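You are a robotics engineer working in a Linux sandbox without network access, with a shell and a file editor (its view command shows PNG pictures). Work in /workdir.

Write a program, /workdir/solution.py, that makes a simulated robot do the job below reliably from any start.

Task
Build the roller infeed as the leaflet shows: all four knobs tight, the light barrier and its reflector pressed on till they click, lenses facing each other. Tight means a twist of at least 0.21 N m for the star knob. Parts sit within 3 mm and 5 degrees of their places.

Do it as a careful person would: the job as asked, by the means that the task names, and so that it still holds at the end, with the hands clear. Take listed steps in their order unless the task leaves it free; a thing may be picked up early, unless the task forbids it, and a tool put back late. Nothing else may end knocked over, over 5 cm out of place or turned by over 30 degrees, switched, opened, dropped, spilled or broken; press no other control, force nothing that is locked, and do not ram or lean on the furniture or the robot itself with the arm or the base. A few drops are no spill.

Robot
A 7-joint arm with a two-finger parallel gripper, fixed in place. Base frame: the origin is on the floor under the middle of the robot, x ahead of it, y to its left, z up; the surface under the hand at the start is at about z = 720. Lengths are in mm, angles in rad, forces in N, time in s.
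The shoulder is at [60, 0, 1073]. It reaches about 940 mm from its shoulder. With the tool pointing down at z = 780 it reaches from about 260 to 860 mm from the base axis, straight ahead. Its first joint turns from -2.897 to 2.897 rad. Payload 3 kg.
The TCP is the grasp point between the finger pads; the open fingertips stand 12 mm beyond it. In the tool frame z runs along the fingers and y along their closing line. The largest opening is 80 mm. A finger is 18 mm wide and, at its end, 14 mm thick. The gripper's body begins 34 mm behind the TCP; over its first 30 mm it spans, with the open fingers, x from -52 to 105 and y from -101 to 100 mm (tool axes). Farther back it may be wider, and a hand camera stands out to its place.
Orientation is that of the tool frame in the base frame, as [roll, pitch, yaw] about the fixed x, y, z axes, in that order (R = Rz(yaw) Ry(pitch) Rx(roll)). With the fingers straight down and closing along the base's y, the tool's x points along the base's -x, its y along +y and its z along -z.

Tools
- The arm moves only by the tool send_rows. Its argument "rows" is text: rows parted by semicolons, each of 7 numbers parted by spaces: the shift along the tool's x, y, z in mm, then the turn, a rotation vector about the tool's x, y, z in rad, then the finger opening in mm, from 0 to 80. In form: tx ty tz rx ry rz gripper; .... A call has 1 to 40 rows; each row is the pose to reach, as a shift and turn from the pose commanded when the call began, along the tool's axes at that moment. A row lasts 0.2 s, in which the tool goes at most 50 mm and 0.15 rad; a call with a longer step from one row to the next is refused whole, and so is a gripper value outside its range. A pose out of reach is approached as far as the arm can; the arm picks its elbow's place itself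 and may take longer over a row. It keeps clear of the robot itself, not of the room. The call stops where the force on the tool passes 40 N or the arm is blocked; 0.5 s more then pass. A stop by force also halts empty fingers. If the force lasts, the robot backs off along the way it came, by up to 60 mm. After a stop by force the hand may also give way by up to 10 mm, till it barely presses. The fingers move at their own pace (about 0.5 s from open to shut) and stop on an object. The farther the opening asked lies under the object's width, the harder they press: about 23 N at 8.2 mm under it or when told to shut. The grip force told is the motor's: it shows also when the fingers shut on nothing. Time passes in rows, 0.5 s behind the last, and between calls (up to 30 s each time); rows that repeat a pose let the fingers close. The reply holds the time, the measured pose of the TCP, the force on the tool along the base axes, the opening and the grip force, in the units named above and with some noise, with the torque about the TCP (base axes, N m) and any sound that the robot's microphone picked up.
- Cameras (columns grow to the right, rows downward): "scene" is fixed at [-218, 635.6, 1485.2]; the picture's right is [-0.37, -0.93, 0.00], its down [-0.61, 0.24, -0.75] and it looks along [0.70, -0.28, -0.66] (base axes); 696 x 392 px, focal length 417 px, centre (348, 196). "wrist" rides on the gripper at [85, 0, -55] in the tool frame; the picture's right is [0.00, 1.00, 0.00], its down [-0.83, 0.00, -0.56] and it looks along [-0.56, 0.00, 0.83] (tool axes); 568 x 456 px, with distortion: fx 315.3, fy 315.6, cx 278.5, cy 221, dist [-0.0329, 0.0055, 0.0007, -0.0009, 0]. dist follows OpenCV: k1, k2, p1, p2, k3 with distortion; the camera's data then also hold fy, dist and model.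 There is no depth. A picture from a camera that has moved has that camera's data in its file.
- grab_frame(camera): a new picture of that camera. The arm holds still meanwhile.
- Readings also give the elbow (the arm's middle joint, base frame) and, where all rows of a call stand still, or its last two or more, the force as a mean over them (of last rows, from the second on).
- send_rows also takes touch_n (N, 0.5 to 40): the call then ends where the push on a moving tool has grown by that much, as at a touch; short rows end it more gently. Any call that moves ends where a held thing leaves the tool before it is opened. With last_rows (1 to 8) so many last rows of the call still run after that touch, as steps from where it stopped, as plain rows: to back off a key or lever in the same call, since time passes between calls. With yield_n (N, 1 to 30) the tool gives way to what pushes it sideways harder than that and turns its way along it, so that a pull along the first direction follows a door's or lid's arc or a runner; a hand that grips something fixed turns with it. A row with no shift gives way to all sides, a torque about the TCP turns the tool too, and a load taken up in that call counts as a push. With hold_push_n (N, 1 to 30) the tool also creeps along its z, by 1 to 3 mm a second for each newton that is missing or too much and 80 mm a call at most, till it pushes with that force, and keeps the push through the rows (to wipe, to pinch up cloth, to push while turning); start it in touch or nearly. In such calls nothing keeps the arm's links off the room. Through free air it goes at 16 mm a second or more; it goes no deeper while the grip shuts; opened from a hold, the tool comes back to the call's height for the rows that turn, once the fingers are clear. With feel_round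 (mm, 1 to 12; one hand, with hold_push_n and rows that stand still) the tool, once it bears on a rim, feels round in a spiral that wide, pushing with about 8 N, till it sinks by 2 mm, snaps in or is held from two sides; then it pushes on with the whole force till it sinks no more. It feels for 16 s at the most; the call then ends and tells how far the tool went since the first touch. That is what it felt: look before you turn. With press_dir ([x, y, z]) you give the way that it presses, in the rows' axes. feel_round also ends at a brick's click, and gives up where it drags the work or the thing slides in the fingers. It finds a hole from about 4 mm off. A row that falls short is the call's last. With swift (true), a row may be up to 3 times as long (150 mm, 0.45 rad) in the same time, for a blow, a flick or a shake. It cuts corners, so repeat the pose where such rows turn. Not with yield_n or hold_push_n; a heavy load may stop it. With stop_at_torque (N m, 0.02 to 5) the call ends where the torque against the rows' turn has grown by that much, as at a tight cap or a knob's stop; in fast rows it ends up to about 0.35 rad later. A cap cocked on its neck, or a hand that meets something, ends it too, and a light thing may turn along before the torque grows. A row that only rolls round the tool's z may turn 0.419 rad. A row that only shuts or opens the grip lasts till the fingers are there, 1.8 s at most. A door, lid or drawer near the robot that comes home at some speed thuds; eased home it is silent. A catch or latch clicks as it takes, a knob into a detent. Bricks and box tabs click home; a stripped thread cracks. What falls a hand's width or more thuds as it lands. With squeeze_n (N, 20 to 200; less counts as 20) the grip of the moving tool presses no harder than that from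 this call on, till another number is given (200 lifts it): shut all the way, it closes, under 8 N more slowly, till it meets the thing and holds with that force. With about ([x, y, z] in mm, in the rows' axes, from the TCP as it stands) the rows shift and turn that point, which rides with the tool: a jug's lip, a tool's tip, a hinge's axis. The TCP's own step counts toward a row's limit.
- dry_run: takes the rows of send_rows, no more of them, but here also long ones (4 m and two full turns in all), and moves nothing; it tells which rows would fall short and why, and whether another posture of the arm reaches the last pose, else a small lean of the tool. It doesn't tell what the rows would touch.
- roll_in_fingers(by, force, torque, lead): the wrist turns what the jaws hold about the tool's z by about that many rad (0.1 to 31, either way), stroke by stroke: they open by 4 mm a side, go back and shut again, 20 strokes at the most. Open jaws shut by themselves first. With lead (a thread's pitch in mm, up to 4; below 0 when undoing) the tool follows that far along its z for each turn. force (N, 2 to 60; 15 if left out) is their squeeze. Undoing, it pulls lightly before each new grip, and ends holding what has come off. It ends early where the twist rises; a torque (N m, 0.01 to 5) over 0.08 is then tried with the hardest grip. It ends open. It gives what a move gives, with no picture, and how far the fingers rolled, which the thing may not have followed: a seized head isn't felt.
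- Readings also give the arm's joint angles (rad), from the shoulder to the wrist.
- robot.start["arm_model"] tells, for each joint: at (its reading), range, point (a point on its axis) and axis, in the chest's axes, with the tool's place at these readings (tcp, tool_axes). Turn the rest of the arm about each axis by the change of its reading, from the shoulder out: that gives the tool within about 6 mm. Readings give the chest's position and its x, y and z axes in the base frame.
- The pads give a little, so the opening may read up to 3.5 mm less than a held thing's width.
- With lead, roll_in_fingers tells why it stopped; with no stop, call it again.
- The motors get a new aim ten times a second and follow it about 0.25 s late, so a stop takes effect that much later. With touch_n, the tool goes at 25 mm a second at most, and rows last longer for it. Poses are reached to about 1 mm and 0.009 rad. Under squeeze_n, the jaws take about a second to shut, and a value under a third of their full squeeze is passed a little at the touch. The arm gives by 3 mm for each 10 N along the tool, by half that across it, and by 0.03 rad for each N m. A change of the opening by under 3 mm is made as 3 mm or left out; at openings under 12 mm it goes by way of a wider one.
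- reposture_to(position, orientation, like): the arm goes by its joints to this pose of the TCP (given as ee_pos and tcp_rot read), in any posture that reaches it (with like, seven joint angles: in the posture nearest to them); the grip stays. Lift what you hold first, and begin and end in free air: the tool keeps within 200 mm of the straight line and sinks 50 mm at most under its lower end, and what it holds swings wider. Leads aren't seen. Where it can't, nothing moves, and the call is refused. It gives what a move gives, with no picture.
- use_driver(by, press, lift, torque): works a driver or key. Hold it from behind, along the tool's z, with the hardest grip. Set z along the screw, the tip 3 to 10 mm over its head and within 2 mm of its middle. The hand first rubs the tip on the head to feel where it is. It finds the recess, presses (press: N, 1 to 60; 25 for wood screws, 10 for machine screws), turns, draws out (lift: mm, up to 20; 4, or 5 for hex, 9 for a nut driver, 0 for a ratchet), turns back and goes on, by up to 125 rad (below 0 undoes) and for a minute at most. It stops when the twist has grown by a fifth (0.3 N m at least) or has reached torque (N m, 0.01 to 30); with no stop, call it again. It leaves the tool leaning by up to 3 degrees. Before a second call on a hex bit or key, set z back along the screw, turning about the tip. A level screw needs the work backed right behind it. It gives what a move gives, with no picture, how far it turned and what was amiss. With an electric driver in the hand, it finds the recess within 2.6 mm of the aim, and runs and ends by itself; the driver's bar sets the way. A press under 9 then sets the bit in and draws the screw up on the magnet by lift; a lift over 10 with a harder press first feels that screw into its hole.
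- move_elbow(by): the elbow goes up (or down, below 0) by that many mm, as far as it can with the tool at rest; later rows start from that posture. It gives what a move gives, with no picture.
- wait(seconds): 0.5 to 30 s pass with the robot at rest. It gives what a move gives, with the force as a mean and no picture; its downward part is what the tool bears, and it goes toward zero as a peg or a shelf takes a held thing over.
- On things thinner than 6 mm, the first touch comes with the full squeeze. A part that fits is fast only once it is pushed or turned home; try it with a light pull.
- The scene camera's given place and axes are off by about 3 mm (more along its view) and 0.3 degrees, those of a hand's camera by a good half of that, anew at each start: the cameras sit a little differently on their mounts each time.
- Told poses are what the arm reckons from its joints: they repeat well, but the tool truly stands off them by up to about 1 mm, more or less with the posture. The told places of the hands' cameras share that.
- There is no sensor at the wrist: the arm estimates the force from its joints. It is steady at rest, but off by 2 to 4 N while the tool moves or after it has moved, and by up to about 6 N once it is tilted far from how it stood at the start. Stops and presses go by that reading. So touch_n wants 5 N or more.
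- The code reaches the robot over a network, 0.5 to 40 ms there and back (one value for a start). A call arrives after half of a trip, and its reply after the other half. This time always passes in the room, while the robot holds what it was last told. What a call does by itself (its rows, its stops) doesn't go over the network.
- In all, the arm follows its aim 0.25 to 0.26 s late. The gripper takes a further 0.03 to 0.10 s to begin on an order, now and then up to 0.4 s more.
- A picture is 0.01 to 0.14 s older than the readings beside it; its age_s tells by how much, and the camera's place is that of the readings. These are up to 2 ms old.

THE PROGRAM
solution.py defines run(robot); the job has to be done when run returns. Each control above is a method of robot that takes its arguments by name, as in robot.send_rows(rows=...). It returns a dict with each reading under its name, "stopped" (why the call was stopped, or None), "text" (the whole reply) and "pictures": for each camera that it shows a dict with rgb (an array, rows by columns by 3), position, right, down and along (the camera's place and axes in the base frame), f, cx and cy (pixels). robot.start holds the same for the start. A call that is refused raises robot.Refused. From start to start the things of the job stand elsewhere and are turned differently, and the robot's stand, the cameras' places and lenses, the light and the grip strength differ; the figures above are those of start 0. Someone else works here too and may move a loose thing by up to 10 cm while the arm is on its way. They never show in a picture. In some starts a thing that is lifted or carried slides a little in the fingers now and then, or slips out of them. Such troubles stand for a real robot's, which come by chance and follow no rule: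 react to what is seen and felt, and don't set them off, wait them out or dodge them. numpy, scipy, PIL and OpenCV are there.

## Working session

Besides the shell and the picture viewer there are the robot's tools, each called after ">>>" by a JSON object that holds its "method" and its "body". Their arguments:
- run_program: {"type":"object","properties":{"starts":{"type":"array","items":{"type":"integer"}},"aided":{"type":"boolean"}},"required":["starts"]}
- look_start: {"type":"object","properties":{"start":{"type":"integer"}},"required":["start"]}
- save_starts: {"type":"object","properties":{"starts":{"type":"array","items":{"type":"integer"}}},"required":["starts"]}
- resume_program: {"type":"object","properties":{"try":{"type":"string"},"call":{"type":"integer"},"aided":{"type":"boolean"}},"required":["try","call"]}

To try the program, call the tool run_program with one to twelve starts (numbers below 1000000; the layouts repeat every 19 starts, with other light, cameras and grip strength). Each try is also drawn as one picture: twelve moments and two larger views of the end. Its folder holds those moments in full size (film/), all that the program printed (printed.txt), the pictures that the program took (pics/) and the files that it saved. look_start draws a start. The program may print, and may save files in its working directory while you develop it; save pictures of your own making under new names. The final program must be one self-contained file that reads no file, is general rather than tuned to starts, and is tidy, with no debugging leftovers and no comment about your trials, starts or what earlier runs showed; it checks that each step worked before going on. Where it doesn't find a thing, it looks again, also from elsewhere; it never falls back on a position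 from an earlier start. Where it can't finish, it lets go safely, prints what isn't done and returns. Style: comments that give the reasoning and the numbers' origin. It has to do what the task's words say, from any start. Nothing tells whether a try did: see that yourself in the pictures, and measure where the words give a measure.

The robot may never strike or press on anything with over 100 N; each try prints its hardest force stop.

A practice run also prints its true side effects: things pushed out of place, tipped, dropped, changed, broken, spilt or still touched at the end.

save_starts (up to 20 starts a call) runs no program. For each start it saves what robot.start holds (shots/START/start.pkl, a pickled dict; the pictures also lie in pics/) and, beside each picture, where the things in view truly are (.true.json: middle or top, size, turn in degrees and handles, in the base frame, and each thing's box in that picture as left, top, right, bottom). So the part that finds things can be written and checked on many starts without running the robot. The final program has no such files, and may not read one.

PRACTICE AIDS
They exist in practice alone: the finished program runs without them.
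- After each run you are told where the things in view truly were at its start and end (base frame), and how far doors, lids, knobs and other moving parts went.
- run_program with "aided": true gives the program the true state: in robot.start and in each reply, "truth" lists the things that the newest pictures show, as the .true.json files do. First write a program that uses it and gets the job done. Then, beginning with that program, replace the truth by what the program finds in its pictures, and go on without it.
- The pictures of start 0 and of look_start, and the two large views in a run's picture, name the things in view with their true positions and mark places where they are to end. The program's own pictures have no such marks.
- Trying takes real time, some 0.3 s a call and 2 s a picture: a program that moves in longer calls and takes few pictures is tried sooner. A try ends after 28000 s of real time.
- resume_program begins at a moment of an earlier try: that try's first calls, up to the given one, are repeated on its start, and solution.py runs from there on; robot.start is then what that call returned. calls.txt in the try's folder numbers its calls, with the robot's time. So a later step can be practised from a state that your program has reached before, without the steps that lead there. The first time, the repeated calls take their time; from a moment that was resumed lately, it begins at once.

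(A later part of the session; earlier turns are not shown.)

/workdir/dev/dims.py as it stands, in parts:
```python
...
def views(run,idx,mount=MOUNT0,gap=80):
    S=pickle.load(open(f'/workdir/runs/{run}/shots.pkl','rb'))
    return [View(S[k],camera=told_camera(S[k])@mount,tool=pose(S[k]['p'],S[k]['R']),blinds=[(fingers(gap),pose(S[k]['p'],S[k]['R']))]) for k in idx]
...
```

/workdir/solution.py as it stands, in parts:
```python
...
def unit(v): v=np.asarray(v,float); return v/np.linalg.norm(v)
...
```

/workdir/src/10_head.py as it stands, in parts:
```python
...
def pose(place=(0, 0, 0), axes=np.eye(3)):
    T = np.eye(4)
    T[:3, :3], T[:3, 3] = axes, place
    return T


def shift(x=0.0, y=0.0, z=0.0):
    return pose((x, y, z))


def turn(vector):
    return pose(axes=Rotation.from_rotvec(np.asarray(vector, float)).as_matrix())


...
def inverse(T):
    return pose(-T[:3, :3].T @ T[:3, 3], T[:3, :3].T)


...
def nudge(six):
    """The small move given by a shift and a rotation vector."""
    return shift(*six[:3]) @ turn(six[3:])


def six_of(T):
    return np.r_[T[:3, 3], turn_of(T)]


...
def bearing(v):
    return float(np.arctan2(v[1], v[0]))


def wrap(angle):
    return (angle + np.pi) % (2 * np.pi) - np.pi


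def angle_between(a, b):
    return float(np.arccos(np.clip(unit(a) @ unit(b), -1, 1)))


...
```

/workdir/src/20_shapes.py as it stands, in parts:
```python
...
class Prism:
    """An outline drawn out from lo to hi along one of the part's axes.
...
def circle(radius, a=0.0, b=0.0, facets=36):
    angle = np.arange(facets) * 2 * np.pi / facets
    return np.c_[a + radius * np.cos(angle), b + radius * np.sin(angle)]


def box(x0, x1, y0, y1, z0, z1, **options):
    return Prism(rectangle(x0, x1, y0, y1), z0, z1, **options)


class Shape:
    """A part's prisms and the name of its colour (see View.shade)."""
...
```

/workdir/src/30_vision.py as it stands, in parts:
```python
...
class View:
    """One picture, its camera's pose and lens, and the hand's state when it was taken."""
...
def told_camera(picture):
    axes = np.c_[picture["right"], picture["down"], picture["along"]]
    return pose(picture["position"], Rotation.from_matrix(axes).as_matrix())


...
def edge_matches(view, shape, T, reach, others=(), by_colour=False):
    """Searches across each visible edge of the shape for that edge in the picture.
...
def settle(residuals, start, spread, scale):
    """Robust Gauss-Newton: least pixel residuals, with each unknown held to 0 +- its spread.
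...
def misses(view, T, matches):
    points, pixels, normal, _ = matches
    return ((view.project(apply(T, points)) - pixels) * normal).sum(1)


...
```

```bash
cd /workdir && python - <<'E'
import numpy as np
np.set_printoptions(suppress=True,linewidth=200,precision=2)
L=np.load('runs/008_start0/L.npy')
for ax in (0,1,3,5):
    M=L[L[:,0]==ax]
    print(ax)
    for r in M: print('%.3f'%r[1],r[2:5].round(2),(r[5:8]*1000).round(0),r[8:].round(3).tolist())
E
```

```text
0
0.250 [-0.4 -0.1  0.4] [-0.  3.  1.] [0.485, 0.508, 0.185, 1.826, -0.12, 0.822, -0.072]
0.500 [-0.4 -0.1  0.3] [-0.  3.  1.] [0.485, 0.508, 0.185, 1.826, -0.12, 0.822, -0.072]
0.750 [-0.4 -0.1  0.3] [-0.  3.  1.] [0.485, 0.508, 0.185, 1.826, -0.12, 0.822, -0.072]
1.000 [0.9 0.5 0.4] [-0.  3.  3.] [0.485, 0.511, 0.185, 1.819, -0.12, 0.826, -0.073]
1.250 [1.  0.6 0.5] [-0.  3.  3.] [0.485, 0.511, 0.185, 1.819, -0.12, 0.826, -0.073]
1.500 [1.  0.6 0.4] [-0.  3.  3.] [0.485, 0.511, 0.185, 1.819, -0.12, 0.826, -0.073]
1.750 [1.  0.6 0.4] [-0.  3.  3.] [0.485, 0.511, 0.185, 1.819, -0.12, 0.826, -0.073]
2.000 [1.9 0.2 0.4] [-0.  3.  1.] [0.483, 0.513, 0.185, 1.817, -0.12, 0.826, -0.073]
2.250 [1.9 0.2 0.5] [-0.  3.  3.] [0.483, 0.513, 0.185, 1.817, -0.12, 0.826, -0.073]
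2.500 [1.9 0.2 0.4] [-0.  3.  3.] [0.483, 0.513, 0.185, 1.817, -0.12, 0.826, -0.073]
2.750 [1.9 0.2 0.4] [-0.  3.  3.] [0.483, 0.513, 0.185, 1.817, -0.12, 0.826, -0.073]
3.000 [ 2.8 -0.3  0.3] [-0.  3.  2.] [0.483, 0.515, 0.185, 1.815, -0.12, 0.827, -0.075]
3.250 [ 2.8 -0.3  0.4] [-0.  3.  3.] [0.483, 0.513, 0.185, 1.815, -0.12, 0.827, -0.075]
3.500 [2.8 0.8 0.2] [-0.  3.  3.] [0.485, 0.517, 0.185, 1.81, -0.122, 0.829, -0.075]
3.750 [4.1 0.3 0.3] [-0.  3.  2.] [0.483, 0.518, 0.185, 1.808, -0.12, 0.829, -0.075]
4.000 [4.  0.3 0.3] [-0.  3.  3.] [0.483, 0.518, 0.185, 1.808, -0.12, 0.829, -0.075]
3.750 [4.  0.3 0.3] [-0.  3.  3.] [0.483, 0.518, 0.185, 1.808, -0.12, 0.829, -0.075]
3.500 [4.  0.3 0.3] [-0.  3.  3.] [0.483, 0.518, 0.185, 1.808, -0.12, 0.829, -0.075]
3.250 [3.  0.8 0.4] [-0.  3.  3.] [0.485, 0.517, 0.185, 1.812, -0.122, 0.827, -0.075]
3.000 [3.  0.8 0.3] [-0.  3.  3.] [0.485, 0.517, 0.185, 1.812, -0.12, 0.827, -0.075]
2.750 [2.7 0.3 0.2] [-0.  3.  2.] [0.483, 0.515, 0.185, 1.813, -0.12, 0.827, -0.075]
2.500 [2.6 0.3 0.1] [-0.  3.  3.] [0.483, 0.515, 0.185, 1.813, -0.12, 0.827, -0.075]
2.250 [1.7 0.9 0.3] [-0.  3.  3.] [0.485, 0.513, 0.185, 1.815, -0.122, 0.826, -0.073]
2.000 [1.7 0.8 0.2] [-0.  3.  3.] [0.485, 0.513, 0.185, 1.815, -0.12, 0.826, -0.073]
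1.750 [1.7 0.8 0.2] [-0.  3.  3.] [0.485, 0.513, 0.185, 1.815, -0.12, 0.826, -0.073]
1.500 [1.7 0.8 0.2] [-0.  3.  3.] [0.485, 0.513, 0.185, 1.815, -0.12, 0.826, -0.073]
1.250 [1.2 0.3 0. ] [-0.  3.  3.] [0.485, 0.511, 0.185, 1.82, -0.12, 0.824, -0.073]
1.000 [1.1 0.4 0. ] [-0.  3.  3.] [0.485, 0.511, 0.185, 1.82, -0.12, 0.824, -0.073]
0.750 [0.2 0.7 0. ] [-0.  3.  3.] [0.485, 0.51, 0.185, 1.822, -0.122, 0.822, -0.072]
0.500 [0.2 0.6 0. ] [-0.  3.  3.] [0.485, 0.51, 0.185, 1.822, -0.12, 0.822, -0.072]
0.250 [0.2 0.7 0. ] [-0.  3.  3.] [0.485, 0.51, 0.185, 1.822, -0.12, 0.822, -0.072]
0.000 [0.2 0.7 0. ] [-0.  3.  3.] [0.485, 0.51, 0.185, 1.822, -0.12, 0.822, -0.072]
1
0.250 [0.2 0.7 0. ] [-0.  3.  3.] [0.485, 0.51, 0.185, 1.822, -0.12, 0.822, -0.072]
0.500 [-0.9  1.1  0. ] [-0.  3.  3.] [0.487, 0.51, 0.187, 1.824, -0.122, 0.822, -0.07]
0.750 [-0.8  1.   0. ] [-0.  3.  3.] [0.487, 0.51, 0.187, 1.824, -0.12, 0.822, -0.07]
1.000 [-0.8  1.   0. ] [-0.  3.  3.] [0.487, 0.51, 0.187, 1.824, -0.12, 0.822, -0.07]
1.250 [-0.4  2.  -0.2] [-0.  3.  3.] [0.487, 0.511, 0.187, 1.82, -0.122, 0.824, -0.07]
1.500 [-0.4  2.  -0.2] [-0.  3.  3.] [0.487, 0.511, 0.187, 1.82, -0.122, 0.824, -0.07]
1.750 [-0.4  2.  -0.2] [-0.  3.  3.] [0.487, 0.511, 0.187, 1.82, -0.122, 0.824, -0.07]
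2.000 [-0.4  1.9 -0.2] [-0.  3.  3.] [0.487, 0.511, 0.187, 1.82, -0.122, 0.824, -0.07]
2.250 [0.  2.8 0. ] [-0.  3.  3.] [0.489, 0.513, 0.187, 1.817, -0.122, 0.826, -0.068]
2.500 [0.  2.8 0. ] [-0.  3.  3.] [0.489, 0.513, 0.187, 1.817, -0.122, 0.826, -0.068]
2.750 [0.  2.8 0. ] [-0.  3.  3.] [0.489, 0.513, 0.187, 1.817, -0.122, 0.826, -0.068]
3.000 [-1.   3.2  0.1] [-0.  3.  3.] [0.489, 0.511, 0.187, 1.819, -0.122, 0.824, -0.066]
3.250 [-0.5  4.2 -0.1] [-0.  3.  3.] [0.49, 0.515, 0.187, 1.815, -0.122, 0.826, -0.066]
3.500 [-0.5  4.2  0. ] [-0.  3.  3.] [0.49, 0.515, 0.187, 1.815, -0.122, 0.826, -0.066]
3.750 [-0.5  4.2  0. ] [-0.  3.  3.] [0.49, 0.515, 0.187, 1.815, -0.122, 0.826, -0.066]
4.000 [-0.5  4.2  0. ] [-0.  3.  3.] [0.49, 0.515, 0.187, 1.815, -0.122, 0.826, -0.066]
3.750 [-0.5  4.2  0. ] [-0.  3.  3.] [0.49, 0.515, 0.187, 1.815, -0.122, 0.826, -0.066]
3.500 [-0.5  4.2  0. ] [-0.  3.  3.] [0.49, 0.515, 0.187, 1.815, -0.122, 0.826, -0.066]
3.250 [-0.5  4.2  0. ] [-0.  3.  3.] [0.49, 0.515, 0.187, 1.815, -0.122, 0.826, -0.066]
3.000 [-0.5  4.2  0. ] [-0.  3.  3.] [0.49, 0.515, 0.187, 1.815, -0.122, 0.826, -0.066]
2.750 [-1.1  3.3  0.1] [-0.  3.  2.] [0.489, 0.511, 0.187, 1.819, -0.122, 0.824, -0.066]
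2.500 [-1.2  3.4  0.1] [-0.  3.  3.] [0.489, 0.511, 0.187, 1.819, -0.122, 0.824, -0.066]
2.250 [-0.1  2.7  0. ] [0. 3. 1.] [0.489, 0.513, 0.187, 1.817, -0.122, 0.826, -0.068]
2.000 [-0.1  2.8  0.1] [-0.  3.  3.] [0.489, 0.513, 0.187, 1.817, -0.122, 0.826, -0.068]
1.750 [-0.5  2.   0. ] [-0.  3.  1.] [0.487, 0.511, 0.187, 1.82, -0.122, 0.824, -0.07]
1.500 [-0.5  2.1  0. ] [-0.  3.  3.] [0.487, 0.511, 0.187, 1.82, -0.122, 0.824, -0.068]
1.250 [-0.5  2.   0. ] [-0.  3.  3.] [0.487, 0.511, 0.187, 1.82, -0.122, 0.824, -0.068]
1.000 [-0.5  2.1  0. ] [-0.  3.  3.] [0.487, 0.511, 0.187, 1.82, -0.122, 0.824, -0.068]
0.750 [-0.7  1.1  0. ] [-0.  3.  2.] [0.485, 0.51, 0.187, 1.824, -0.122, 0.822, -0.07]
0.500 [-0.8  1.1  0. ] [-0.  3.  3.] [0.487, 0.51, 0.187, 1.824, -0.122, 0.822, -0.07]
0.250 [-0.8  1.1  0. ] [-0.  3.  1.] [0.485, 0.51, 0.187, 1.824, -0.122, 0.822, -0.07]
0.000 [-0.6  0.6  0. ] [-0.  3.  3.] [0.485, 0.508, 0.187, 1.826, -0.12, 0.822, -0.07]
3
0.002 [-0.8  0.4 -0.3] [-0.  3.  3.] [0.485, 0.508, 0.187, 1.826, -0.122, 0.822, -0.07]
0.004 [-0.7  0.4 -0.3] [-0.  3.  3.] [0.485, 0.508, 0.187, 1.826, -0.122, 0.822, -0.07]
0.006 [-0.8  0.3 -0.4] [7. 1. 3.] [0.482, 0.504, 0.188, 1.833, -0.117, 0.81, -0.075]
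0.008 [-0.8  0.3 -0.3] [7. 1. 3.] [0.482, 0.506, 0.188, 1.833, -0.117, 0.81, -0.075]
0.010 [-0.8  0.3 -0.3] [7. 1. 3.] [0.482, 0.506, 0.188, 1.833, -0.117, 0.81, -0.075]
0.012 [-0.8  0.3 -0.3] [7. 1. 3.] [0.482, 0.506, 0.188, 1.833, -0.117, 0.81, -0.075]
0.014 [-0.8  0.3 -0.3] [7. 1. 3.] [0.482, 0.506, 0.188, 1.833, -0.117, 0.81, -0.075]
0.016 [-0.9  0.2 -0.4] [16. -4.  2.] [0.478, 0.503, 0.19, 1.841, -0.113, 0.798, -0.079]
0.018 [-0.8  0.2 -0.4] [16. -4.  3.] [0.478, 0.503, 0.19, 1.841, -0.113, 0.798, -0.079]
0.020 [-0.8  0.2 -0.4] [16. -4.  3.] [0.478, 0.503, 0.19, 1.841, -0.113, 0.798, -0.079]
0.022 [-0.7  0.2 -0.4] [20.  5.  2.] [0.473, 0.504, 0.194, 1.836, -0.105, 0.805, -0.086]
0.024 [-1.1 -0.1 -0.7] [25.  3.  3.] [0.471, 0.503, 0.197, 1.843, -0.101, 0.794, -0.089]
0.026 [-0.8  0.1 -0.4] [27.  2.  2.] [0.469, 0.501, 0.197, 1.843, -0.101, 0.792, -0.089]
0.028 [-0.8  0.1 -0.4] [27.  2.  2.] [0.469, 0.501, 0.197, 1.843, -0.101, 0.792, -0.089]
0.030 [-0.8  0.1 -0.4] [27.  2.  2.] [0.469, 0.501, 0.197, 1.843, -0.101, 0.792, -0.089]
0.032 [-0.8  0.1 -0.4] [27.  2.  2.] [0.469, 0.501, 0.197, 1.843, -0.101, 0.792, -0.089]
0.030 [-0.8  0.1 -0.4] [27.  2.  2.] [0.469, 0.501, 0.197, 1.843, -0.101, 0.792, -0.089]
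0.028 [-0.8  0.1 -0.4] [27.  2.  2.] [0.469, 0.501, 0.197, 1.843, -0.101, 0.792, -0.089]
0.026 [-0.8  0.1 -0.4] [27.  2.  2.] [0.469, 0.501, 0.197, 1.843, -0.101, 0.792, -0.089]
0.024 [-0.8  0.1 -0.4] [27.  2.  2.] [0.469, 0.501, 0.197, 1.843, -0.101, 0.792, -0.089]
0.022 [-0.8  0.1 -0.4] [27.  2.  2.] [0.469, 0.501, 0.197, 1.843, -0.101, 0.792, -0.089]
0.020 [-0.8  0.2 -0.4] [19.  4.  2.] [0.473, 0.504, 0.194, 1.836, -0.105, 0.805, -0.086]
0.018 [-0.8  0.2 -0.4] [19.  4.  2.] [0.473, 0.504, 0.194, 1.836, -0.105, 0.805, -0.086]
0.016 [-0.8  0.2 -0.4] [19.  4.  2.] [0.473, 0.504, 0.194, 1.836, -0.105, 0.805, -0.086]
0.014 [-0.8  0.2 -0.4] [19.  4.  2.] [0.473, 0.504, 0.194, 1.836, -0.105, 0.805, -0.086]
0.012 [-0.6  0.  -0.3] [12.  3.  1.] [0.478, 0.504, 0.19, 1.834, -0.112, 0.806, -0.079]
0.010 [-0.5 -0.1 -0.2] [11.  1.  1.] [0.478, 0.504, 0.19, 1.834, -0.113, 0.806, -0.079]
0.008 [-0.6 -0.1 -0.3] [11.  1.  1.] [0.478, 0.504, 0.19, 1.834, -0.113, 0.806, -0.079]
0.006 [-0.6 -0.1 -0.3] [11.  1.  1.] [0.478, 0.504, 0.19, 1.834, -0.113, 0.806, -0.079]
0.004 [-0.5  0.  -0.3] [4. 4. 1.] [0.482, 0.508, 0.188, 1.827, -0.117, 0.819, -0.075]
0.002 [-0.5  0.  -0.3] [4. 4. 1.] [0.482, 0.508, 0.188, 1.827, -0.117, 0.819, -0.075]
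0.000 [-0.5  0.  -0.3] [4. 4. 1.] [0.482, 0.508, 0.188, 1.827, -0.117, 0.819, -0.075]
5
0.002 [-0.4  0.1 -0.4] [-1.  0.  2.] [0.485, 0.508, 0.185, 1.826, -0.124, 0.82, -0.068]
0.004 [-0.4  0.1 -0.3] [-1.  0.  2.] [0.485, 0.508, 0.185, 1.826, -0.124, 0.82, -0.068]
0.006 [-0.4  0.1 -0.4] [-1.  0.  2.] [0.485, 0.508, 0.185, 1.826, -0.124, 0.82, -0.068]
0.008 [-0.4  0.1 -0.4] [-1.  2. 10.] [0.483, 0.508, 0.187, 1.826, -0.124, 0.82, -0.077]
0.010 [-0.4  0.2 -0.3] [-1.  2. 10.] [0.483, 0.508, 0.187, 1.826, -0.124, 0.82, -0.077]
0.012 [-0.4  0.1 -0.4] [-1.  2. 10.] [0.483, 0.508, 0.187, 1.826, -0.124, 0.82, -0.077]
0.014 [-0.4  0.1 -0.3] [-1.  2. 10.] [0.483, 0.508, 0.187, 1.826, -0.124, 0.82, -0.077]
0.016 [-0.4  0.1 -0.4] [-2.  1. 19.] [0.482, 0.508, 0.188, 1.826, -0.126, 0.82, -0.086]
0.018 [-0.4  0.1 -0.4] [-2.  1. 19.] [0.483, 0.508, 0.188, 1.826, -0.126, 0.82, -0.086]
0.020 [-0.4  0.2 -0.3] [-2.  1. 19.] [0.483, 0.508, 0.188, 1.826, -0.126, 0.82, -0.086]
0.022 [-0.4  0.2 -0.3] [-2.  1. 19.] [0.483, 0.508, 0.188, 1.826, -0.126, 0.82, -0.086]
0.024 [-0.4  0.1 -0.4] [-2.  1. 19.] [0.483, 0.508, 0.188, 1.826, -0.126, 0.82, -0.086]
0.026 [-0.4  0.1 -0.3] [-1.  2. 28.] [0.482, 0.508, 0.19, 1.826, -0.127, 0.82, -0.093]
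0.028 [-0.4  0.2 -0.3] [-1.  2. 28.] [0.482, 0.508, 0.19, 1.826, -0.127, 0.82, -0.093]
0.030 [-0.4  0.1 -0.3] [-1.  2. 28.] [0.482, 0.508, 0.19, 1.826, -0.127, 0.82, -0.093]
0.032 [-0.4  0.2 -0.3] [-1.  2. 28.] [0.482, 0.508, 0.19, 1.826, -0.127, 0.82, -0.093]
0.030 [-0.4  0.2 -0.3] [-1.  2. 28.] [0.482, 0.508, 0.19, 1.826, -0.127, 0.82, -0.093]
0.028 [-0.4  0.1 -0.3] [-1.  2. 28.] [0.482, 0.508, 0.19, 1.826, -0.127, 0.82, -0.093]
0.026 [-0.4  0.1 -0.3] [-1.  2. 28.] [0.482, 0.508, 0.19, 1.826, -0.127, 0.82, -0.093]
0.024 [-0.4  0.2 -0.3] [-1.  2. 28.] [0.482, 0.508, 0.19, 1.826, -0.127, 0.82, -0.093]
0.022 [-0.4  0.1 -0.4] [-1.  2. 19.] [0.482, 0.508, 0.188, 1.826, -0.126, 0.82, -0.086]
0.020 [-0.4  0.2 -0.3] [-1.  2. 19.] [0.483, 0.508, 0.188, 1.826, -0.126, 0.82, -0.086]
0.018 [-0.4  0.2 -0.3] [-1.  2. 19.] [0.483, 0.508, 0.188, 1.826, -0.126, 0.82, -0.086]
0.016 [-0.4  0.2 -0.3] [-1.  2. 19.] [0.483, 0.508, 0.188, 1.826, -0.126, 0.82, -0.086]
0.014 [-0.4  0.2 -0.3] [-1.  2. 19.] [0.482, 0.508, 0.188, 1.826, -0.126, 0.82, -0.086]
0.012 [-0.4  0.2 -0.3] [-2.  1. 10.] [0.483, 0.508, 0.187, 1.826, -0.126, 0.82, -0.077]
0.010 [-0.4  0.2 -0.3] [-2.  1. 10.] [0.483, 0.508, 0.187, 1.826, -0.126, 0.82, -0.077]
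0.008 [-0.4  0.2 -0.3] [-2.  1. 10.] [0.483, 0.508, 0.187, 1.826, -0.126, 0.82, -0.077]
0.006 [-0.4  0.2 -0.3] [-2.  1. 10.] [0.483, 0.508, 0.187, 1.826, -0.126, 0.82, -0.077]
0.004 [-0.4  0.2 -0.3] [-2.  1. 10.] [0.483, 0.508, 0.187, 1.826, -0.126, 0.82, -0.077]
0.002 [-0.4  0.2 -0.3] [-0.  1.  1.] [0.485, 0.508, 0.185, 1.826, -0.124, 0.82, -0.068]
0.000 [-0.4  0.2 -0.3] [-0.  1.  1.] [0.485, 0.508, 0.185, 1.826, -0.124, 0.82, -0.068]
```

```bash
cd /workdir && cat > src/25_parts.py <<'E'
# ---------------------------------------------------------------------------
# The kit. Sizes were measured by fitting these shapes to close wrist pictures;
# where each part goes is what the leaflet shows.
# ---------------------------------------------------------------------------

# The frame: origin on the bench under its middle, x toward the end stop, -y the label's side.
BEAM_TOP = 45.0
SLOTS = -133.0 + 47.0 * np.arange(6)
GROOVE = 141.0
STUDS = [(x, y) for y in (77.0, -77.0) for x in (-109.5, 31.5)]
PEG_X, PEG_Y = 118.0, 79.0  # the square peg is at -y, the flat one at +y


def frame_shape():
    inner, outer, end, notch_end = 58.1, 89.75, 154.85, 67.55
    beam = [(end, inner), (end, outer), (-end, outer), (-end, inner)]
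    for x, half in [*((x, 4.75) for x in SLOTS), (GROOVE, 3.7)]:
        beam += [(x - half, inner), (x - half, notch_end), (x + half, notch_end), (x + half, inner)]
    beams = [Prism(np.array(beam) * [1, side], 0, BEAM_TOP, edges="hi") for side in (1, -1)]
    bars = [box(x - 15, x + 15, -inner, inner, 0, 10, edges="") for x in (-130, 0, 135)]
    studs = [Prism(circle(3, x, y, 12), BEAM_TOP, BEAM_TOP + 10.3, edges="") for x, y in STUDS]
    pegs = [box(PEG_X - a, PEG_X + a, y - b, y + b, BEAM_TOP, BEAM_TOP + 11, edges="")
            for y, a, b in ((-PEG_Y, 4.6, 4.6), (PEG_Y, 9, 2.5))]
    return Shape("metal", *beams, *bars, *studs, *pegs)


def star_outline():
    angle = np.arange(40) * 2 * np.pi / 40
    return (14 + 2.5 * np.cos(5 * angle))[:, None] * np.c_[-np.sin(angle), np.cos(angle)]


FRAME = frame_shape()
# Origin at its middle, y along the axle.
ROLLER = Shape("metal", Prism(circle(15), -54.4, 54.4, "y"),
               Prism(circle(3.9, facets=24), -66.4, 66.4, "y"))
# The others have their origin under the middle of the face that they stand on when mounted.
STOP = Shape("yellow", Prism([(8.9, 55.3), (2.9, 55.3), (2.9, 66), (-2.9, 66), (-2.9, 55.3), (-8.9, 55.3),
                              (-8.9, -55.3), (-2.9, -55.3), (-2.9, -66), (2.9, -66), (2.9, -55.3),
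                              (8.9, -55.3)], 0, 65))
# An angle along x, its upright flange at -y.
RAIL = Shape("green", Prism([(-15.8, 0), (15.8, 0), (15.8, 4), (-12, 4), (-12, 28), (-15.8, 28)],
                            -109.6, 109.6, "x"),
             *(Prism(circle(3.7, x, 3, 16), 0, 4, edges="hi", solid=False) for x in (-70.5, 70.5)))
KNOB = Shape("black", Prism(circle(7.6), 0, 12, edges="lo side"), Prism(circle(7.1), 12, 28.3, edges="side"),
             Prism(star_outline(), 28.3, 41.5))
# Both look along their +y.
BARRIER = Shape("blue", box(-12.8, 12.8, -9.9, 9.9, 0, 41.5),
                *(Prism(circle(r, 28.9, 0, 24), 0, 10, "y", edges="hi", solid=False) for r in (5.9, 9.6)))
REFLECTOR = Shape("red", box(-12.85, 12.85, -7.8, 7.8, 0, 41.5))


E
python - <<'E'
import re
s=open('/workdir/src/20_shapes.py').read()
print(s.count('groups = '))
E
cat > dev/h0.py <<'E'

# ---- quick harness for mechanics tests ----
import pickle
def down(heading, lean=0.0):
    return turn(Z*heading) @ turn(-Y*lean) @ pose(axes=np.diag([-1.,1,-1]))
def fingers(gap):
    g=gap/2
    o=np.array([(g-1,13),(g+16,13),(g+16,-8),(g+28,-25),(g+28,-40),(g+8,-40),(g+8,-22),(g-1,-11)])
    return Shape('black',Prism(o,-11.5,11.5,'x'),Prism(o*[-1,1],-11.5,11.5,'x'))
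SH=np.array([60.,0,1073])
class Arm:
    def __init__(s,robot):
        s.r=robot; s.note(robot.start); s.aim=s.tool.copy(); s.opening=80 if s.gap>75 else 0; s.views=[]; s.mount=np.eye(4); s.f=open('log.txt','w')
    def note(s,o,tag=''):
        s.last=o; s.tool=pose(o['ee_pos'],Rotation.from_euler('xyz',o['tcp_rot']).as_matrix()); s.gap=o['finger_gap']
        if hasattr(s,'f'): s.f.write('--- '+tag+'\n'+o['text']+'\n'); s.f.flush()
        return o
    def say(s,tag):
        o=s.last; print(tag,'p',o['ee_pos'],'F',o['force'],'T',o['ft_torque'],'gap',o['finger_gap'],o['grip_force'],'stop',o['stopped'])
    def follow(s,poses,**kw):
        for k in range(0,len(poses),40):
            ch=poses[k:k+40]
            rows=';'.join(' '.join('%.4f'%x for x in (*six_of(inverse(s.aim)@T),s.opening)) for T in ch)
            o=s.note(s.r.send_rows(rows=rows,**kw),str(kw)); s.aim=ch[-1]
            e=six_of(inverse(s.aim)@s.tool)
            if o['stopped'] or 'hold_push_n' in kw or np.abs(e[:3]).max()>15:
                s.aim=s.tool.copy(); break
        return o
    def line(s,T,mm=40,rad=0.13,hold=1,**kw):
        d=six_of(inverse(s.aim)@T); n=int(max(1,np.ceil(max(np.linalg.norm(d[:3])/mm,np.linalg.norm(d[3:])/rad))))
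        return s.follow([s.aim@nudge(d*k/n) for k in range(1,n+1)]+[T]*hold,**kw)
    def coords(s,T):
        b=bearing(T[:3,3]-SH); L=turn(-Z*b)@pose(axes=T[:3,:3]); ax=np.cross(-Z,L[:3,2]); tilt=unit(ax)*angle_between(-Z,L[:3,2])
        h=bearing(-(turn(-tilt)@L)[:3,0]); h=wrap(h-0.785)+0.785
        return np.r_[T[:3,3],tilt[:2],h]
    def at(s,c):
        b=bearing(c[:3]-SH); return shift(*c[:3])@turn(Z*b)@turn([c[3],c[4],0])@down(c[5])
    def go(s,T,**kw):
        a,b=s.coords(s.aim),s.coords(T)
        n=int(max(1,np.ceil(max(np.linalg.norm((b-a)[:3])/35,(np.linalg.norm((b-a)[3:])+abs(bearing(a[:3]-SH)-bearing(b[:3]-SH))*1.5)/0.125))))
        return s.follow([s.at(a+(b-a)*k/n) for k in range(1,n+1)]+[T],**kw)
    def over(s,T,z):
        up=s.aim.copy(); up[2,3]=max(up[2,3],TABLE+z); s.line(up,hold=0) if up[2,3]>s.aim[2,3]+1 else 0
        t=T.copy(); t[2,3]=max(T[2,3],TABLE+z); s.go(t)
        if t[2,3]>T[2,3]+1: s.line(T,mm=20)
    def grip(s,w,**kw):
        s.opening=w; return s.follow([s.aim]*3,**kw)
    def look(s,tag=''):
        o=s.r.grab_frame(camera='wrist'); p=o['pictures']['wrist']
        v=View(p,told_camera(p)@s.mount,s.tool.copy(),[(fingers(s.gap),s.tool.copy())]); v.truth=o.get('truth'); v.told=told_camera(p)
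        s.views.append(dict(p,tool=s.tool.copy(),gap=s.gap,truth=o.get('truth'),tag=tag,mount=s.mount)); pickle.dump(s.views,open('views.pkl','wb'))
        return v
def truth_pose(t):
    c=np.array(t['centre'],float); y=np.radians(t['yaw']); n=t['name']
    if n=='roller': return shift(*c)@turn(Z*y)
    if n in('roller frame','guide rail','end stop'): return shift(c[0],c[1],TABLE)@turn(Z*y)
    if n=='star knob': y-=np.pi/2
    return shift(*c)@turn(Z*y)@turn(X*np.pi/2)@shift(0,0,-20.8)
def things(truth,name): return [truth_pose(t) for t in truth if t['name']==name]
def calibrate(a,F):
    h=bearing(F[:3,1]); V=[]
    for x,y,z,dh,lean in ((0,-20,170,0,0),(0,0,160,-1.57,0),(0,0,150,1.57,0.3),(0,-20,130,3.0,0)):
        a.go(F@shift(x,y,z)@inverse(pose(axes=F[:3,:3]))@down(h+dh,lean)); V.append(a.look('cal'))
    def setc(x):
        for v in V: v.camera=v.told@nudge(x[6:])
        return F@nudge(x[:6])
    x=np.zeros(12)
    for reach in (10,6,4,2,2):
        T=setc(x); M=[edge_matches(v,FRAME,T,reach) for v in V]
        def res(x):
            T=setc(x); return np.concatenate([misses(v,T,m) for v,m in zip(V,M)])
        x,C=settle(res,x,[5,5,1,.003,.003,.02,3,3,3,.005,.005,.005],0.6*reach)
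    print('cal',x.round(4).tolist()); a.mount=nudge(x[6:]); return setc(x)
def upright(T):
    return shift(*T[:3,3])@turn(Z*bearing(T[:3,0]))
np.set_printoptions(suppress=True,precision=3,linewidth=200)
E
cat > dev/m1.py <<'E'
def run(robot):
    a=Arm(robot); tr=robot.start['truth']
    F=calibrate(a,things(tr,'roller frame')[0])
    R=sorted(things(tr,'roller'),key=lambda T:np.linalg.norm(T[:2,3]-[250,450]))
    for k,T in enumerate(R[:3]):
        h=bearing(T[:3,1]); 
        if abs(wrap(h-bearing(T[:3,3]-SH)))>1.57: h+=np.pi
        a.opening=40
        G=shift(*T[:3,3])@down(h); a.over(shift(0,0,50)@G,110); v=a.look('pre')
        T,q,n=fit([v],ROLLER,T,[2,2,.5,.005,.005,.03],rounds=FINE); print('roller',q,n)
        h=bearing(T[:3,1]*np.sign(T[:3,1]@-G[:3,0]))
        G=shift(*T[:3,3]+[0,0,1])@down(h); a.line(G,mm=12); a.say('down'); a.grip(0); a.say('grip'); H=inverse(a.tool)@T; v=a.look('held')
        H2,q,n=fit([v],ROLLER,a.tool@H,[1,1,1,.02,.02,.02],rounds=FINE); print('in hand',six_of(inverse(H)@inverse(a.tool)@H2),q,n); H=inverse(a.tool)@H2
        goal=F@shift(SLOTS[k],0,36)
        if (goal[:3,1]@F[:3,1])*(H[0,1])>0: goal=goal@turn(Z*np.pi)
        goal=goal@turn(Y*bearing([(inverse(H))[2,2]*-1,0]) ) 
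        a.over(shift(0,0,22)@goal@inverse(H),90); v=a.look('above')
        H2,q,n=fit([v],ROLLER,a.tool@H,[1,1,1,.02,.02,.02],rounds=FINE); print('in hand',six_of(inverse(H)@inverse(a.tool)@H2),q,n); H=inverse(a.tool)@H2
        F2,q,n=fit([v],FRAME,F,[1,1,.5,.002,.002,.005],rounds=FINE[1:],others=[(ROLLER,H2)]); print('frame',six_of(inverse(F)@F2),q,n)
        goal=F2@inverse(F)@goal
        a.line(shift(0,0,16)@goal@inverse(H)); print('err',six_of(inverse(goal)@a.tool@H))
        a.line(shift(0,0,-4)@goal@inverse(H),mm=3,touch_n=8); a.say('touch'); print('err',six_of(inverse(goal)@a.tool@H)); a.look('in')
        a.grip(38); a.say('open'); a.line(shift(0,0,60)@a.aim,mm=15); v=a.look('after')
        print([t for t in v.truth if t['name'] in ('roller','roller frame')][:3])
E
cat > dev/mk.sh <<'E'
#!/bin/bash
cd /workdir; cat src/10* src/20* src/25* src/30* dev/h0.py dev/$1.py > solution.py; python -c "import ast;ast.parse(open('solution.py').read())"
E
chmod +x dev/mk.sh; dev/mk.sh m1; python -c "
import pickle;s=pickle.load(open('shots/0/start.pkl','rb'));print(s.keys())"; cat shots/0/pics/*scene*.true.json | head -c 1500
```

```text
1
dict_keys(['stopped', 'text', 'clock', 'ee_pos', 'tcp_rot', 'force', 'ft_torque', 'finger_gap', 'grip_force', 'joint angles', 'elbow', 'chest position', 'chest axes', 'pictures', 'arm_model'])
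{"time_s": 0.0, "things": [{"name": "roller frame", "centre": [574.0, 394.0, 748.0], "size": [310.0, 180.0, 57.0], "yaw": -45.0, "tilt": 0, "foot_top_z": [720.0, 777.0], "box": [262, 153, 375, 255]}, {"name": "roller", "centre": [194.0, 463.0, 741.0], "size": [30.0, 133.0, 30.0], "yaw": 44.0, "tilt": 0, "foot_top_z": [726.0, 756.0], "box": [335, 301, 369, 358]}, {"name": "roller", "centre": [230.0, 498.0, 741.0], "size": [30.0, 133.0, 30.0], "yaw": 44.0, "tilt": 0, "foot_top_z": [726.0, 756.0], "box": [311, 292, 347, 347]}, {"name": "roller", "centre": [266.0, 533.0, 741.0], "size": [30.0, 133.0, 30.0], "yaw": 44.0, "tilt": 0, "foot_top_z": [726.0, 756.0], "box": [289, 284, 326, 337]}, {"name": "roller", "centre": [273.0, 319.0, 735.0], "size": [30.0, 133.0, 30.0], "yaw": -135.0, "tilt": 0, "foot_top_z": [720.0, 750.0], "box": [386, 256, 412, 302]}, {"name": "roller", "centre": [325.0, 616.0, 741.0], "size": [30.0, 133.0, 30.0], "yaw": 44.0, "tilt": 7, "foot_top_z": [725.0, 757.0], "box": [241, 275, 280, 326]}, {"name": "roller", "centre": [466.0, 727.0, 735.0], "size": [30.0, 133.0, 30.0], "yaw": -12.0, "tilt": 0, "foot_top_z": [720.0, 750.0], "box": [169, 258, 230, 277]}, {"name": "guide rail", "centre": [410.0, 357.0, 734.0], "size": [220.0, 32.0, 28.0], "yaw": -49.0, "tilt": 0, "foot_top_z": [720.0, 748.0], "box": [333, 210, 384, 278]}, {"name": "guide rail", "centre": [376.0, 304.0, 734.0], "size": [220.0, 32.0, 28.0], "yaw": 138.0, "tilt": 0, "foot_top_z": [720.0, 748.0
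```

>>> {"method": "run_program", "body": {"starts": [0], "aided": true}}

```text
start 0: the program ran to its end; ended at 80 s after 58 calls; force stops 0; side effects: none; picture: runs/009_start0/film.png
truly, at the start (base frame, mm): roller frame middle [574.0, 394.0, 748.0], turned -45.0 degrees; roller middle [194.0, 463.0, 741.0], turned 44.0 degrees; roller middle [230.0, 498.0, 741.0], turned 44.0 degrees; roller middle [266.0, 533.0, 741.0], turned 44.0 degrees; roller middle [273.0, 319.0, 735.0], turned -135.0 degrees; roller middle [325.0, 616.0, 741.0], turned 44.0 degrees; roller middle [466.0, 727.0, 735.0], turned -12.0 degrees; guide rail middle [410.0, 357.0, 734.0], turned -49.0 degrees; guide rail middle [376.0, 304.0, 734.0], turned 138.0 degrees; end stop middle [878.0, 148.0, 753.0], turned 66.0 degrees; star knob middle [722.0, 63.0, 735.0], turned -27.0 degrees; star knob middle [784.0, 254.0, 735.0], turned 107.0 degrees; star knob middle [574.0, 104.0, 735.0], turned -34.0 degrees; star knob middle [735.0, 212.0, 735.0], turned 115.0 degrees; light barrier middle [638.0, 135.0, 730.0], turned -55.0 degrees; reflector middle [668.0, 11.0, 728.0], turned -136.0 degrees
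truly, at the end (base frame, mm): roller frame middle [574.0, 394.0, 748.0], turned -45.0 degrees; roller middle [512.0, 454.0, 757.0], turned -45.0 degrees; roller middle [231.0, 499.0, 741.0], turned 44.0 degrees; roller middle [545.0, 421.0, 757.0], turned -45.0 degrees; roller middle [273.0, 319.0, 735.0], turned -135.0 degrees; roller middle [325.0, 617.0, 741.0], turned 44.0 degrees; roller middle [466.0, 727.0, 735.0], turned -12.0 degrees; guide rail middle [410.0, 357.0, 734.0], turned -49.0 degrees; guide rail middle [376.0, 304.0, 734.0], turned 138.0 degrees; star knob middle [722.0, 63.0, 735.0], turned -27.0 degrees; star knob middle [574.0, 104.0, 735.0], turned -34.0 degrees; star knob middle [735.0, 212.0, 735.0], turned 115.0 degrees; light barrier middle [638.0, 135.0, 730.0], turned -55.0 degrees; reflector middle [668.0, 11.0, 728.0], turned -136.0 degrees; leaflet middle [718.0, 577.0, 853.0], turned -45.0 degrees; roller board middle [284.0, 551.0, 726.0], turned -46.0 degrees
0.0], 'yaw': 44.0, 'tilt': 13, 'foot_top_z': [723.0, 759.0]}]
roller 0.7008928571428571 157
down p [192.4, 463.7, 743.8] F [-2.8, -2.8, 6.0] T [0.12, -0.27, 0.03] gap 40.3 0.1 stop None
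grip p [192.4, 464.2, 744.2] F [-0.9, -0.4, 6.5] T [-0.18, -0.02, 0.01] gap 29.3 22.8 stop None
in hand [ 0.008  1.096  0.007 -0.007  0.003  0.   ] 0.7142857142857143 165
in hand [ 0.102 -0.763  0.258 -0.     0.001  0.   ] 0.6826086956521739 157
frame [-0.026 -0.367  0.097  0.002  0.001  0.001] 0.9659863945578231 142
err [ 0.313 -0.493 15.926  0.002 -0.003  0.001]
touch p [512.6, 454.4, 760.1] F [-3.7, -0.5, 5.7] T [-0.16, -0.1, 0.03] gap 29.3 22.6 stop None
err [ 0.321  0.508  0.327  0.001 -0.003  0.001]
open p [512.7, 454.5, 760.1] F [-2.3, 0.7, 0.3] T [-0.05, -0.24, 0.01] gap 38.3 0.1 stop None
[{'name': 'roller frame', 'centre': [574.0, 394.0, 748.0], 'size': [310.0, 180.0, 57.0], 'yaw': -45.0, 'tilt': 0, 'foot_top_z': [720.0, 777.0]}, {'name': 'roller', 'centre': [513.0, 454.0, 757.0], 'size': [30.0, 133.0, 30.0], 'yaw': -45.0, 'tilt': 0, 'foot_top_z': [742.0, 772.0]}, {'name': 'roller', 'centre': [231.0, 499.0, 741.0], 'size': [30.0, 133.0, 30.0], 'yaw': 44.0, 'tilt': 20, 'foot_top_z': [722.0, 760.0]}]
roller 0.6902654867256637 156
down p [264.6, 534.0, 744.0] F [-2.3, -1.7, 5.5] T [-0.2, 0.04, 0.08] gap 38.9 1.4 stop None
grip p [265.4, 533.9, 744.3] F [-1.5, -0.4, 6.3] T [-0.13, -0.21, 0.1] gap 29.3 23.7 stop None
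in hand [ 0.083 -0.347 -0.066 -0.007  0.004 -0.002] 0.6965811965811965 163
in hand [-0.675 -0.64  -0.351 -0.001  0.001 -0.001] 0.6508620689655172 151
frame [-0.416 -0.197 -0.179  0.001  0.    -0.   ] 0.9757085020242915 241
err [-0.206 -0.186 16.629  0.001 -0.003  0.001]
touch p [546.4, 421.4, 760.3] F [-1.0, 0.0, 1.7] T [-0.08, 0.07, 0.14] gap 29.3 23.4 stop stopped in row 8: the force on the tool changed by as much as was asked; the commanded pose now lies on the row's line, as far along as the tool got
err [ 0.424  0.2    0.129  0.001 -0.003  0.001]
open p [546.5, 421.3, 760.4] F [-0.8, -0.1, 1.0] T [-0.03, -0.06, 0.1] gap 38.2 0.2 stop None
[{'name': 'roller frame', 'centre': [574.0, 394.0, 748.0], 'size': [310.0, 180.0, 57.0], 'yaw': -45.0, 'tilt': 0, 'foot_top_z': [720.0, 777.0]}, {'name': 'roller', 'centre': [512.0, 454.0, 757.0], 'size': [30.0, 133.0, 30.0], 'yaw': -45.0, 'tilt': 27, 'foot_top_z': [737.0, 777.0]}, {'name': 'roller', 'centre': [231.0, 499.0, 741.0], 'size': [30.0, 133.0, 30.0], 'yaw': 44.0, 'tilt': 18, 'foot_top_z': [722.0, 759.0]}]
```

```bash
cd /workdir && cut -c1-260 runs/009_start0/printed.txt | head -16; sed -n 1,200p runs/009_start0/log.txt | cut -c1-400 | sed -n 30,75p
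```

```text
cal [-0.6356, -1.2137, 0.4224, -0.0029, -0.0004, -0.0034, -0.3819, 1.5108, 0.1412, -0.0008, -0.0057, 0.0054]
roller 0.6769911504424779 153
down p [228.1, 498.1, 744.0] F [-2.2, -1.2, 5.3] T [-0.17, -0.01, 0.11] gap 40.0 0.0 stop None
grip p [228.3, 498.9, 744.5] F [-0.8, 0.3, 7.0] T [-0.15, -0.02, 0.13] gap 29.3 22.8 stop None
in hand [-0.213  0.608 -0.145 -0.009 -0.    -0.003] 0.6965811965811965 163
in hand [ 1.46   0.861 -0.842 -0.002  0.001 -0.024] 0.0736196319018405 12
frame [-0.119 -0.852 -0.057  0.001 -0.001 -0.   ] 1.0 130
err [-0.012 -0.317 16.451 -0.003 -0.    -0.002]
touch p [477.0, 487.4, 757.2] F [-2.0, -0.2, 0.7] T [0.05, -0.12, 0.1] gap 0.0 17.6 stop None
err [ 0.183 -0.352 -3.75  -0.003 -0.    -0.002]
open p [476.9, 487.4, 757.2] F [-2.0, -0.3, 0.7] T [0.06, -0.12, 0.09] gap 38.0 0.1 stop None
[{'name': 'roller frame', 'centre': [574.0, 394.0, 748.0], 'size': [310.0, 180.0, 57.0], 'yaw': -45.0, 'tilt': 0, 'foot_top_z': [720.0, 777.0]}, {'name': 'roller', 'centre': [193.0, 464.0, 741.0], 'size': [30.0, 133.0, 30.0], 'yaw': 44.0, 'tilt': 3, 'foot_top_
roller 0.7008928571428571 157
down p [192.4, 463.7, 743.8] F [-2.8, -2.8, 6.0] T [0.12, -0.27, 0.03] gap 40.3 0.1 stop None
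grip p [192.4, 464.2, 744.2] F [-0.9, -0.4, 6.5] T [-0.18, -0.02, 0.01] gap 29.3 22.8 stop None
in hand [ 0.008  1.096  0.007 -0.007  0.003  0.   ] 0.7142857142857143 165
tcp_rot: [3.138, 0.302, -0.784]
force: [-1.5, 0.5, -0.4]
ft_torque: [-0.13, -0.18, 0.12]
finger_gap: 79.9
grip_force: 0.0
joint angles: [0.047, 0.688, 0.618, 1.778, -0.112, 0.848, -1.719]
elbow: [309.8, 59.9, 1273.9]
joints allow a turn about the tool's z of: [4.189, -2.269]
chest position: [0.2, -0.1, 1072.9]
chest axes: [[1.0, 0.0, 0.0], [0.0, 1.0, 0.0], [0.0, 0.0, 1.0]]
--- {}
clock: 15.0
ee_pos: [559.6, 380.0, 850.2]
tcp_rot: [-3.138, -0.002, 0.644]
force: [-1.5, 0.7, 0.5]
ft_torque: [-0.01, -0.17, 0.03]
finger_gap: 79.9
grip_force: 0.0
joint angles: [-0.014, 0.689, 0.714, 1.888, -0.618, 0.796, -2.751]
elbow: [309.9, 50.8, 1277.1]
joints allow a turn about the tool's z of: [5.76, -1.047]
chest position: [0.2, -0.1, 1072.9]
chest axes: [[1.0, 0.0, 0.0], [0.0, 1.0, 0.0], [0.0, 0.0, 1.0]]
--- {}
clock: 20.9
ee_pos: [229.0, 497.6, 830.2]
tcp_rot: [3.14, 0.002, -0.801]
force: [-1.0, 0.7, 0.2]
ft_torque: [-0.01, -0.04, 0.1]
finger_gap: 40.0
grip_force: 0.1
joint angles: [0.639, 0.431, 0.565, 2.288, -0.456, 0.531, -0.778]
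elbow: [190.3, 152.0, 1331.0]
joints allow a turn about the tool's z of: [3.665, -3.316]
chest position: [0.2, -0.1, 1072.9]
chest axes: [[1.0, 0.0, 0.0], [0.0, 1.0, 0.0], [0.0, 0.0, 1.0]]
--- {}
clock: 22.1
ee_pos: [229.5, 497.5, 791.0]
tcp_rot: [3.14, 0.002, -0.801]
force: [-1.8, -0.6, 0.5]
ft_torque: [0.02, -0.16, 0.14]
finger_gap: 40.0
grip_force: 0.0
joint angles: [0.698, 0.527, 0.485, 2.262, -0.545, 0.466, -0.717]
elbow: [205.0, 171.9, 1309.2]
```

View /workdir/runs/009_start0/film.png

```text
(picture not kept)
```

```bash
cd /workdir && grep -v -E "^chest|^joints allow|^elbow" runs/009_start0/log.txt | tr '\n' ' ' | sed 's/--- /\n/g' | cut -c1-420 | sed -n 7,22p
```

```text
{} clock: 22.1 ee_pos: [229.5, 497.5, 791.0] tcp_rot: [3.14, 0.002, -0.801] force: [-1.8, -0.6, 0.5] ft_torque: [0.02, -0.16, 0.14] finger_gap: 40.0 grip_force: 0.0 joint angles: [0.698, 0.527, 0.485, 2.262, -0.545, 0.466, -0.717] 
{} clock: 23.8 ee_pos: [228.1, 498.1, 744.0] tcp_rot: [3.136, 0.002, -0.808] force: [-2.2, -1.2, 5.3] ft_torque: [-0.17, -0.01, 0.11] finger_gap: 40.0 grip_force: 0.0 joint angles: [0.775, 0.644, 0.394, 2.213, -0.628, 0.398, -0.646] 
{} clock: 25.2 ee_pos: [228.3, 498.9, 744.5] tcp_rot: [3.138, 0.002, -0.815] force: [-0.8, 0.3, 7.0] mean force: [-1.15, -0.17, 7.02] ft_torque: [-0.15, -0.02, 0.13] finger_gap: 29.3 grip_force: 22.8 joint angles: [0.777, 0.644, 0.393, 2.211, -0.627, 0.396, -0.641] 
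{} clock: 26.2 ee_pos: [227.5, 498.1, 809.4] tcp_rot: [3.136, 0.002, -0.815] force: [-0.9, 0.6, 1.8] ft_torque: [0.03, -0.04, 0.05] finger_gap: 0.0 grip_force: 18.6 joint angles: [0.668, 0.483, 0.529, 2.274, -0.504, 0.499, -0.728] stopped in row 2: the held thing left the tool; the commanded pose is now the measured one 
{} clock: 29.7 ee_pos: [479.3, 487.7, 810.2] tcp_rot: [3.14, 0.007, -2.36] force: [-1.2, 0.2, 0.2] ft_torque: [0.05, -0.15, 0.06] finger_gap: 0.0 grip_force: 17.7 joint angles: [0.686, 0.661, 0.182, 1.845, -0.183, 0.646, 0.194] 
{} clock: 30.8 ee_pos: [479.5, 487.6, 782.5] tcp_rot: [3.14, 0.007, -2.358] force: [-0.3, 1.0, 0.3] ft_torque: [-0.08, 0.09, 0.04] finger_gap: 0.0 grip_force: 18.0 joint angles: [0.695, 0.719, 0.169, 1.827, -0.195, 0.604, 0.201] 
{} clock: 31.9 ee_pos: [476.9, 487.6, 777.4] tcp_rot: [3.14, 0.009, -2.335] force: [-1.4, 0.6, -0.2] ft_torque: [-0.06, -0.06, 0.06] finger_gap: 0.0 grip_force: 18.4 joint angles: [0.695, 0.728, 0.173, 1.833, -0.204, 0.592, 0.185] 
{'touch_n': 8} clock: 34.0 ee_pos: [477.0, 487.4, 757.2] tcp_rot: [3.14, 0.009, -2.335] force: [-2.0, -0.2, 0.7] ft_torque: [0.05, -0.12, 0.1] finger_gap: 0.0 grip_force: 17.6 joint angles: [0.702, 0.771, 0.164, 1.815, -0.211, 0.564, 0.19] 
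{} clock: 35.5 ee_pos: [476.9, 487.4, 757.2] tcp_rot: [3.14, 0.009, -2.335] force: [-2.0, -0.3, 0.7] mean force: [-2.03, -0.26, 0.7] ft_torque: [0.06, -0.12, 0.09] finger_gap: 38.0 grip_force: 0.1 joint angles: [0.7, 0.771, 0.164, 1.815, -0.211, 0.564, 0.19] 
{} clock: 37.0 ee_pos: [477.1, 487.2, 817.3] tcp_rot: [3.14, 0.01, -2.335] force: [-0.2, 2.0, 0.3] ft_torque: [-0.1, -0.1, 0.04] finger_gap: 38.0 grip_force: 0.1 joint angles: [0.679, 0.642, 0.19, 1.857, -0.188, 0.648, 0.176] 
{} clock: 38.3 ee_pos: [476.9, 487.3, 830.5] tcp_rot: [3.14, 0.01, -2.335] force: [-0.2, 0.5, 0.5] ft_torque: [0.01, -0.03, -0.01] finger_gap: 41.0 grip_force: 0.1 joint angles: [0.675, 0.616, 0.197, 1.862, -0.182, 0.668, 0.171] 
{} clock: 41.8 ee_pos: [194.0, 462.7, 830.2] tcp_rot: [-3.136, -0.003, -0.805] force: [-1.3, -0.3, -0.3] ft_torque: [0.07, -0.19, 0.09] finger_gap: 41.0 grip_force: 0.1 joint angles: [0.641, 0.335, 0.592, 2.442, -0.445, 0.456, -0.728] 
{} clock: 42.9 ee_pos: [194.2, 462.5, 790.7] tcp_rot: [-3.136, -0.003, -0.807] force: [-1.7, 0.2, 0.2] ft_torque: [0.03, -0.2, 0.04] finger_gap: 41.0 grip_force: 0.0 joint angles: [0.723, 0.443, 0.483, 2.412, -0.572, 0.386, -0.632] 
{} clock: 44.7 ee_pos: [192.4, 463.7, 743.8] tcp_rot: [-3.131, -0.002, -0.815] force: [-2.8, -2.8, 6.0] ft_torque: [0.12, -0.27, 0.03] finger_gap: 40.3 grip_force: 0.1 joint angles: [0.834, 0.569, 0.349, 2.358, -0.698, 0.302, -0.52] 
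{} clock: 46.2 ee_pos: [192.4, 464.2, 744.2] tcp_rot: [-3.141, 0.002, -0.813] force: [-0.9, -0.4, 6.5] mean force: [-1.67, -1.03, 6.38] ft_torque: [-0.18, -0.02, 0.01] finger_gap: 29.3 grip_force: 22.8 joint angles: [0.817, 0.572, 0.368, 2.354, -0.681, 0.311, -0.541] 
{} clock: 47.4 ee_pos: [192.8, 462.9, 809.1] tcp_rot: [3.138, 0.002, -0.815] force: [-1.0, 0.6, -0.6] ft_torque: [-0.03, -0.05, 0.06] finger_gap: 29.3 grip_force: 23.1 joint angles: [0.667, 0.398, 0.552, 2.424, -0.511, 0.422, -0.67] 
```

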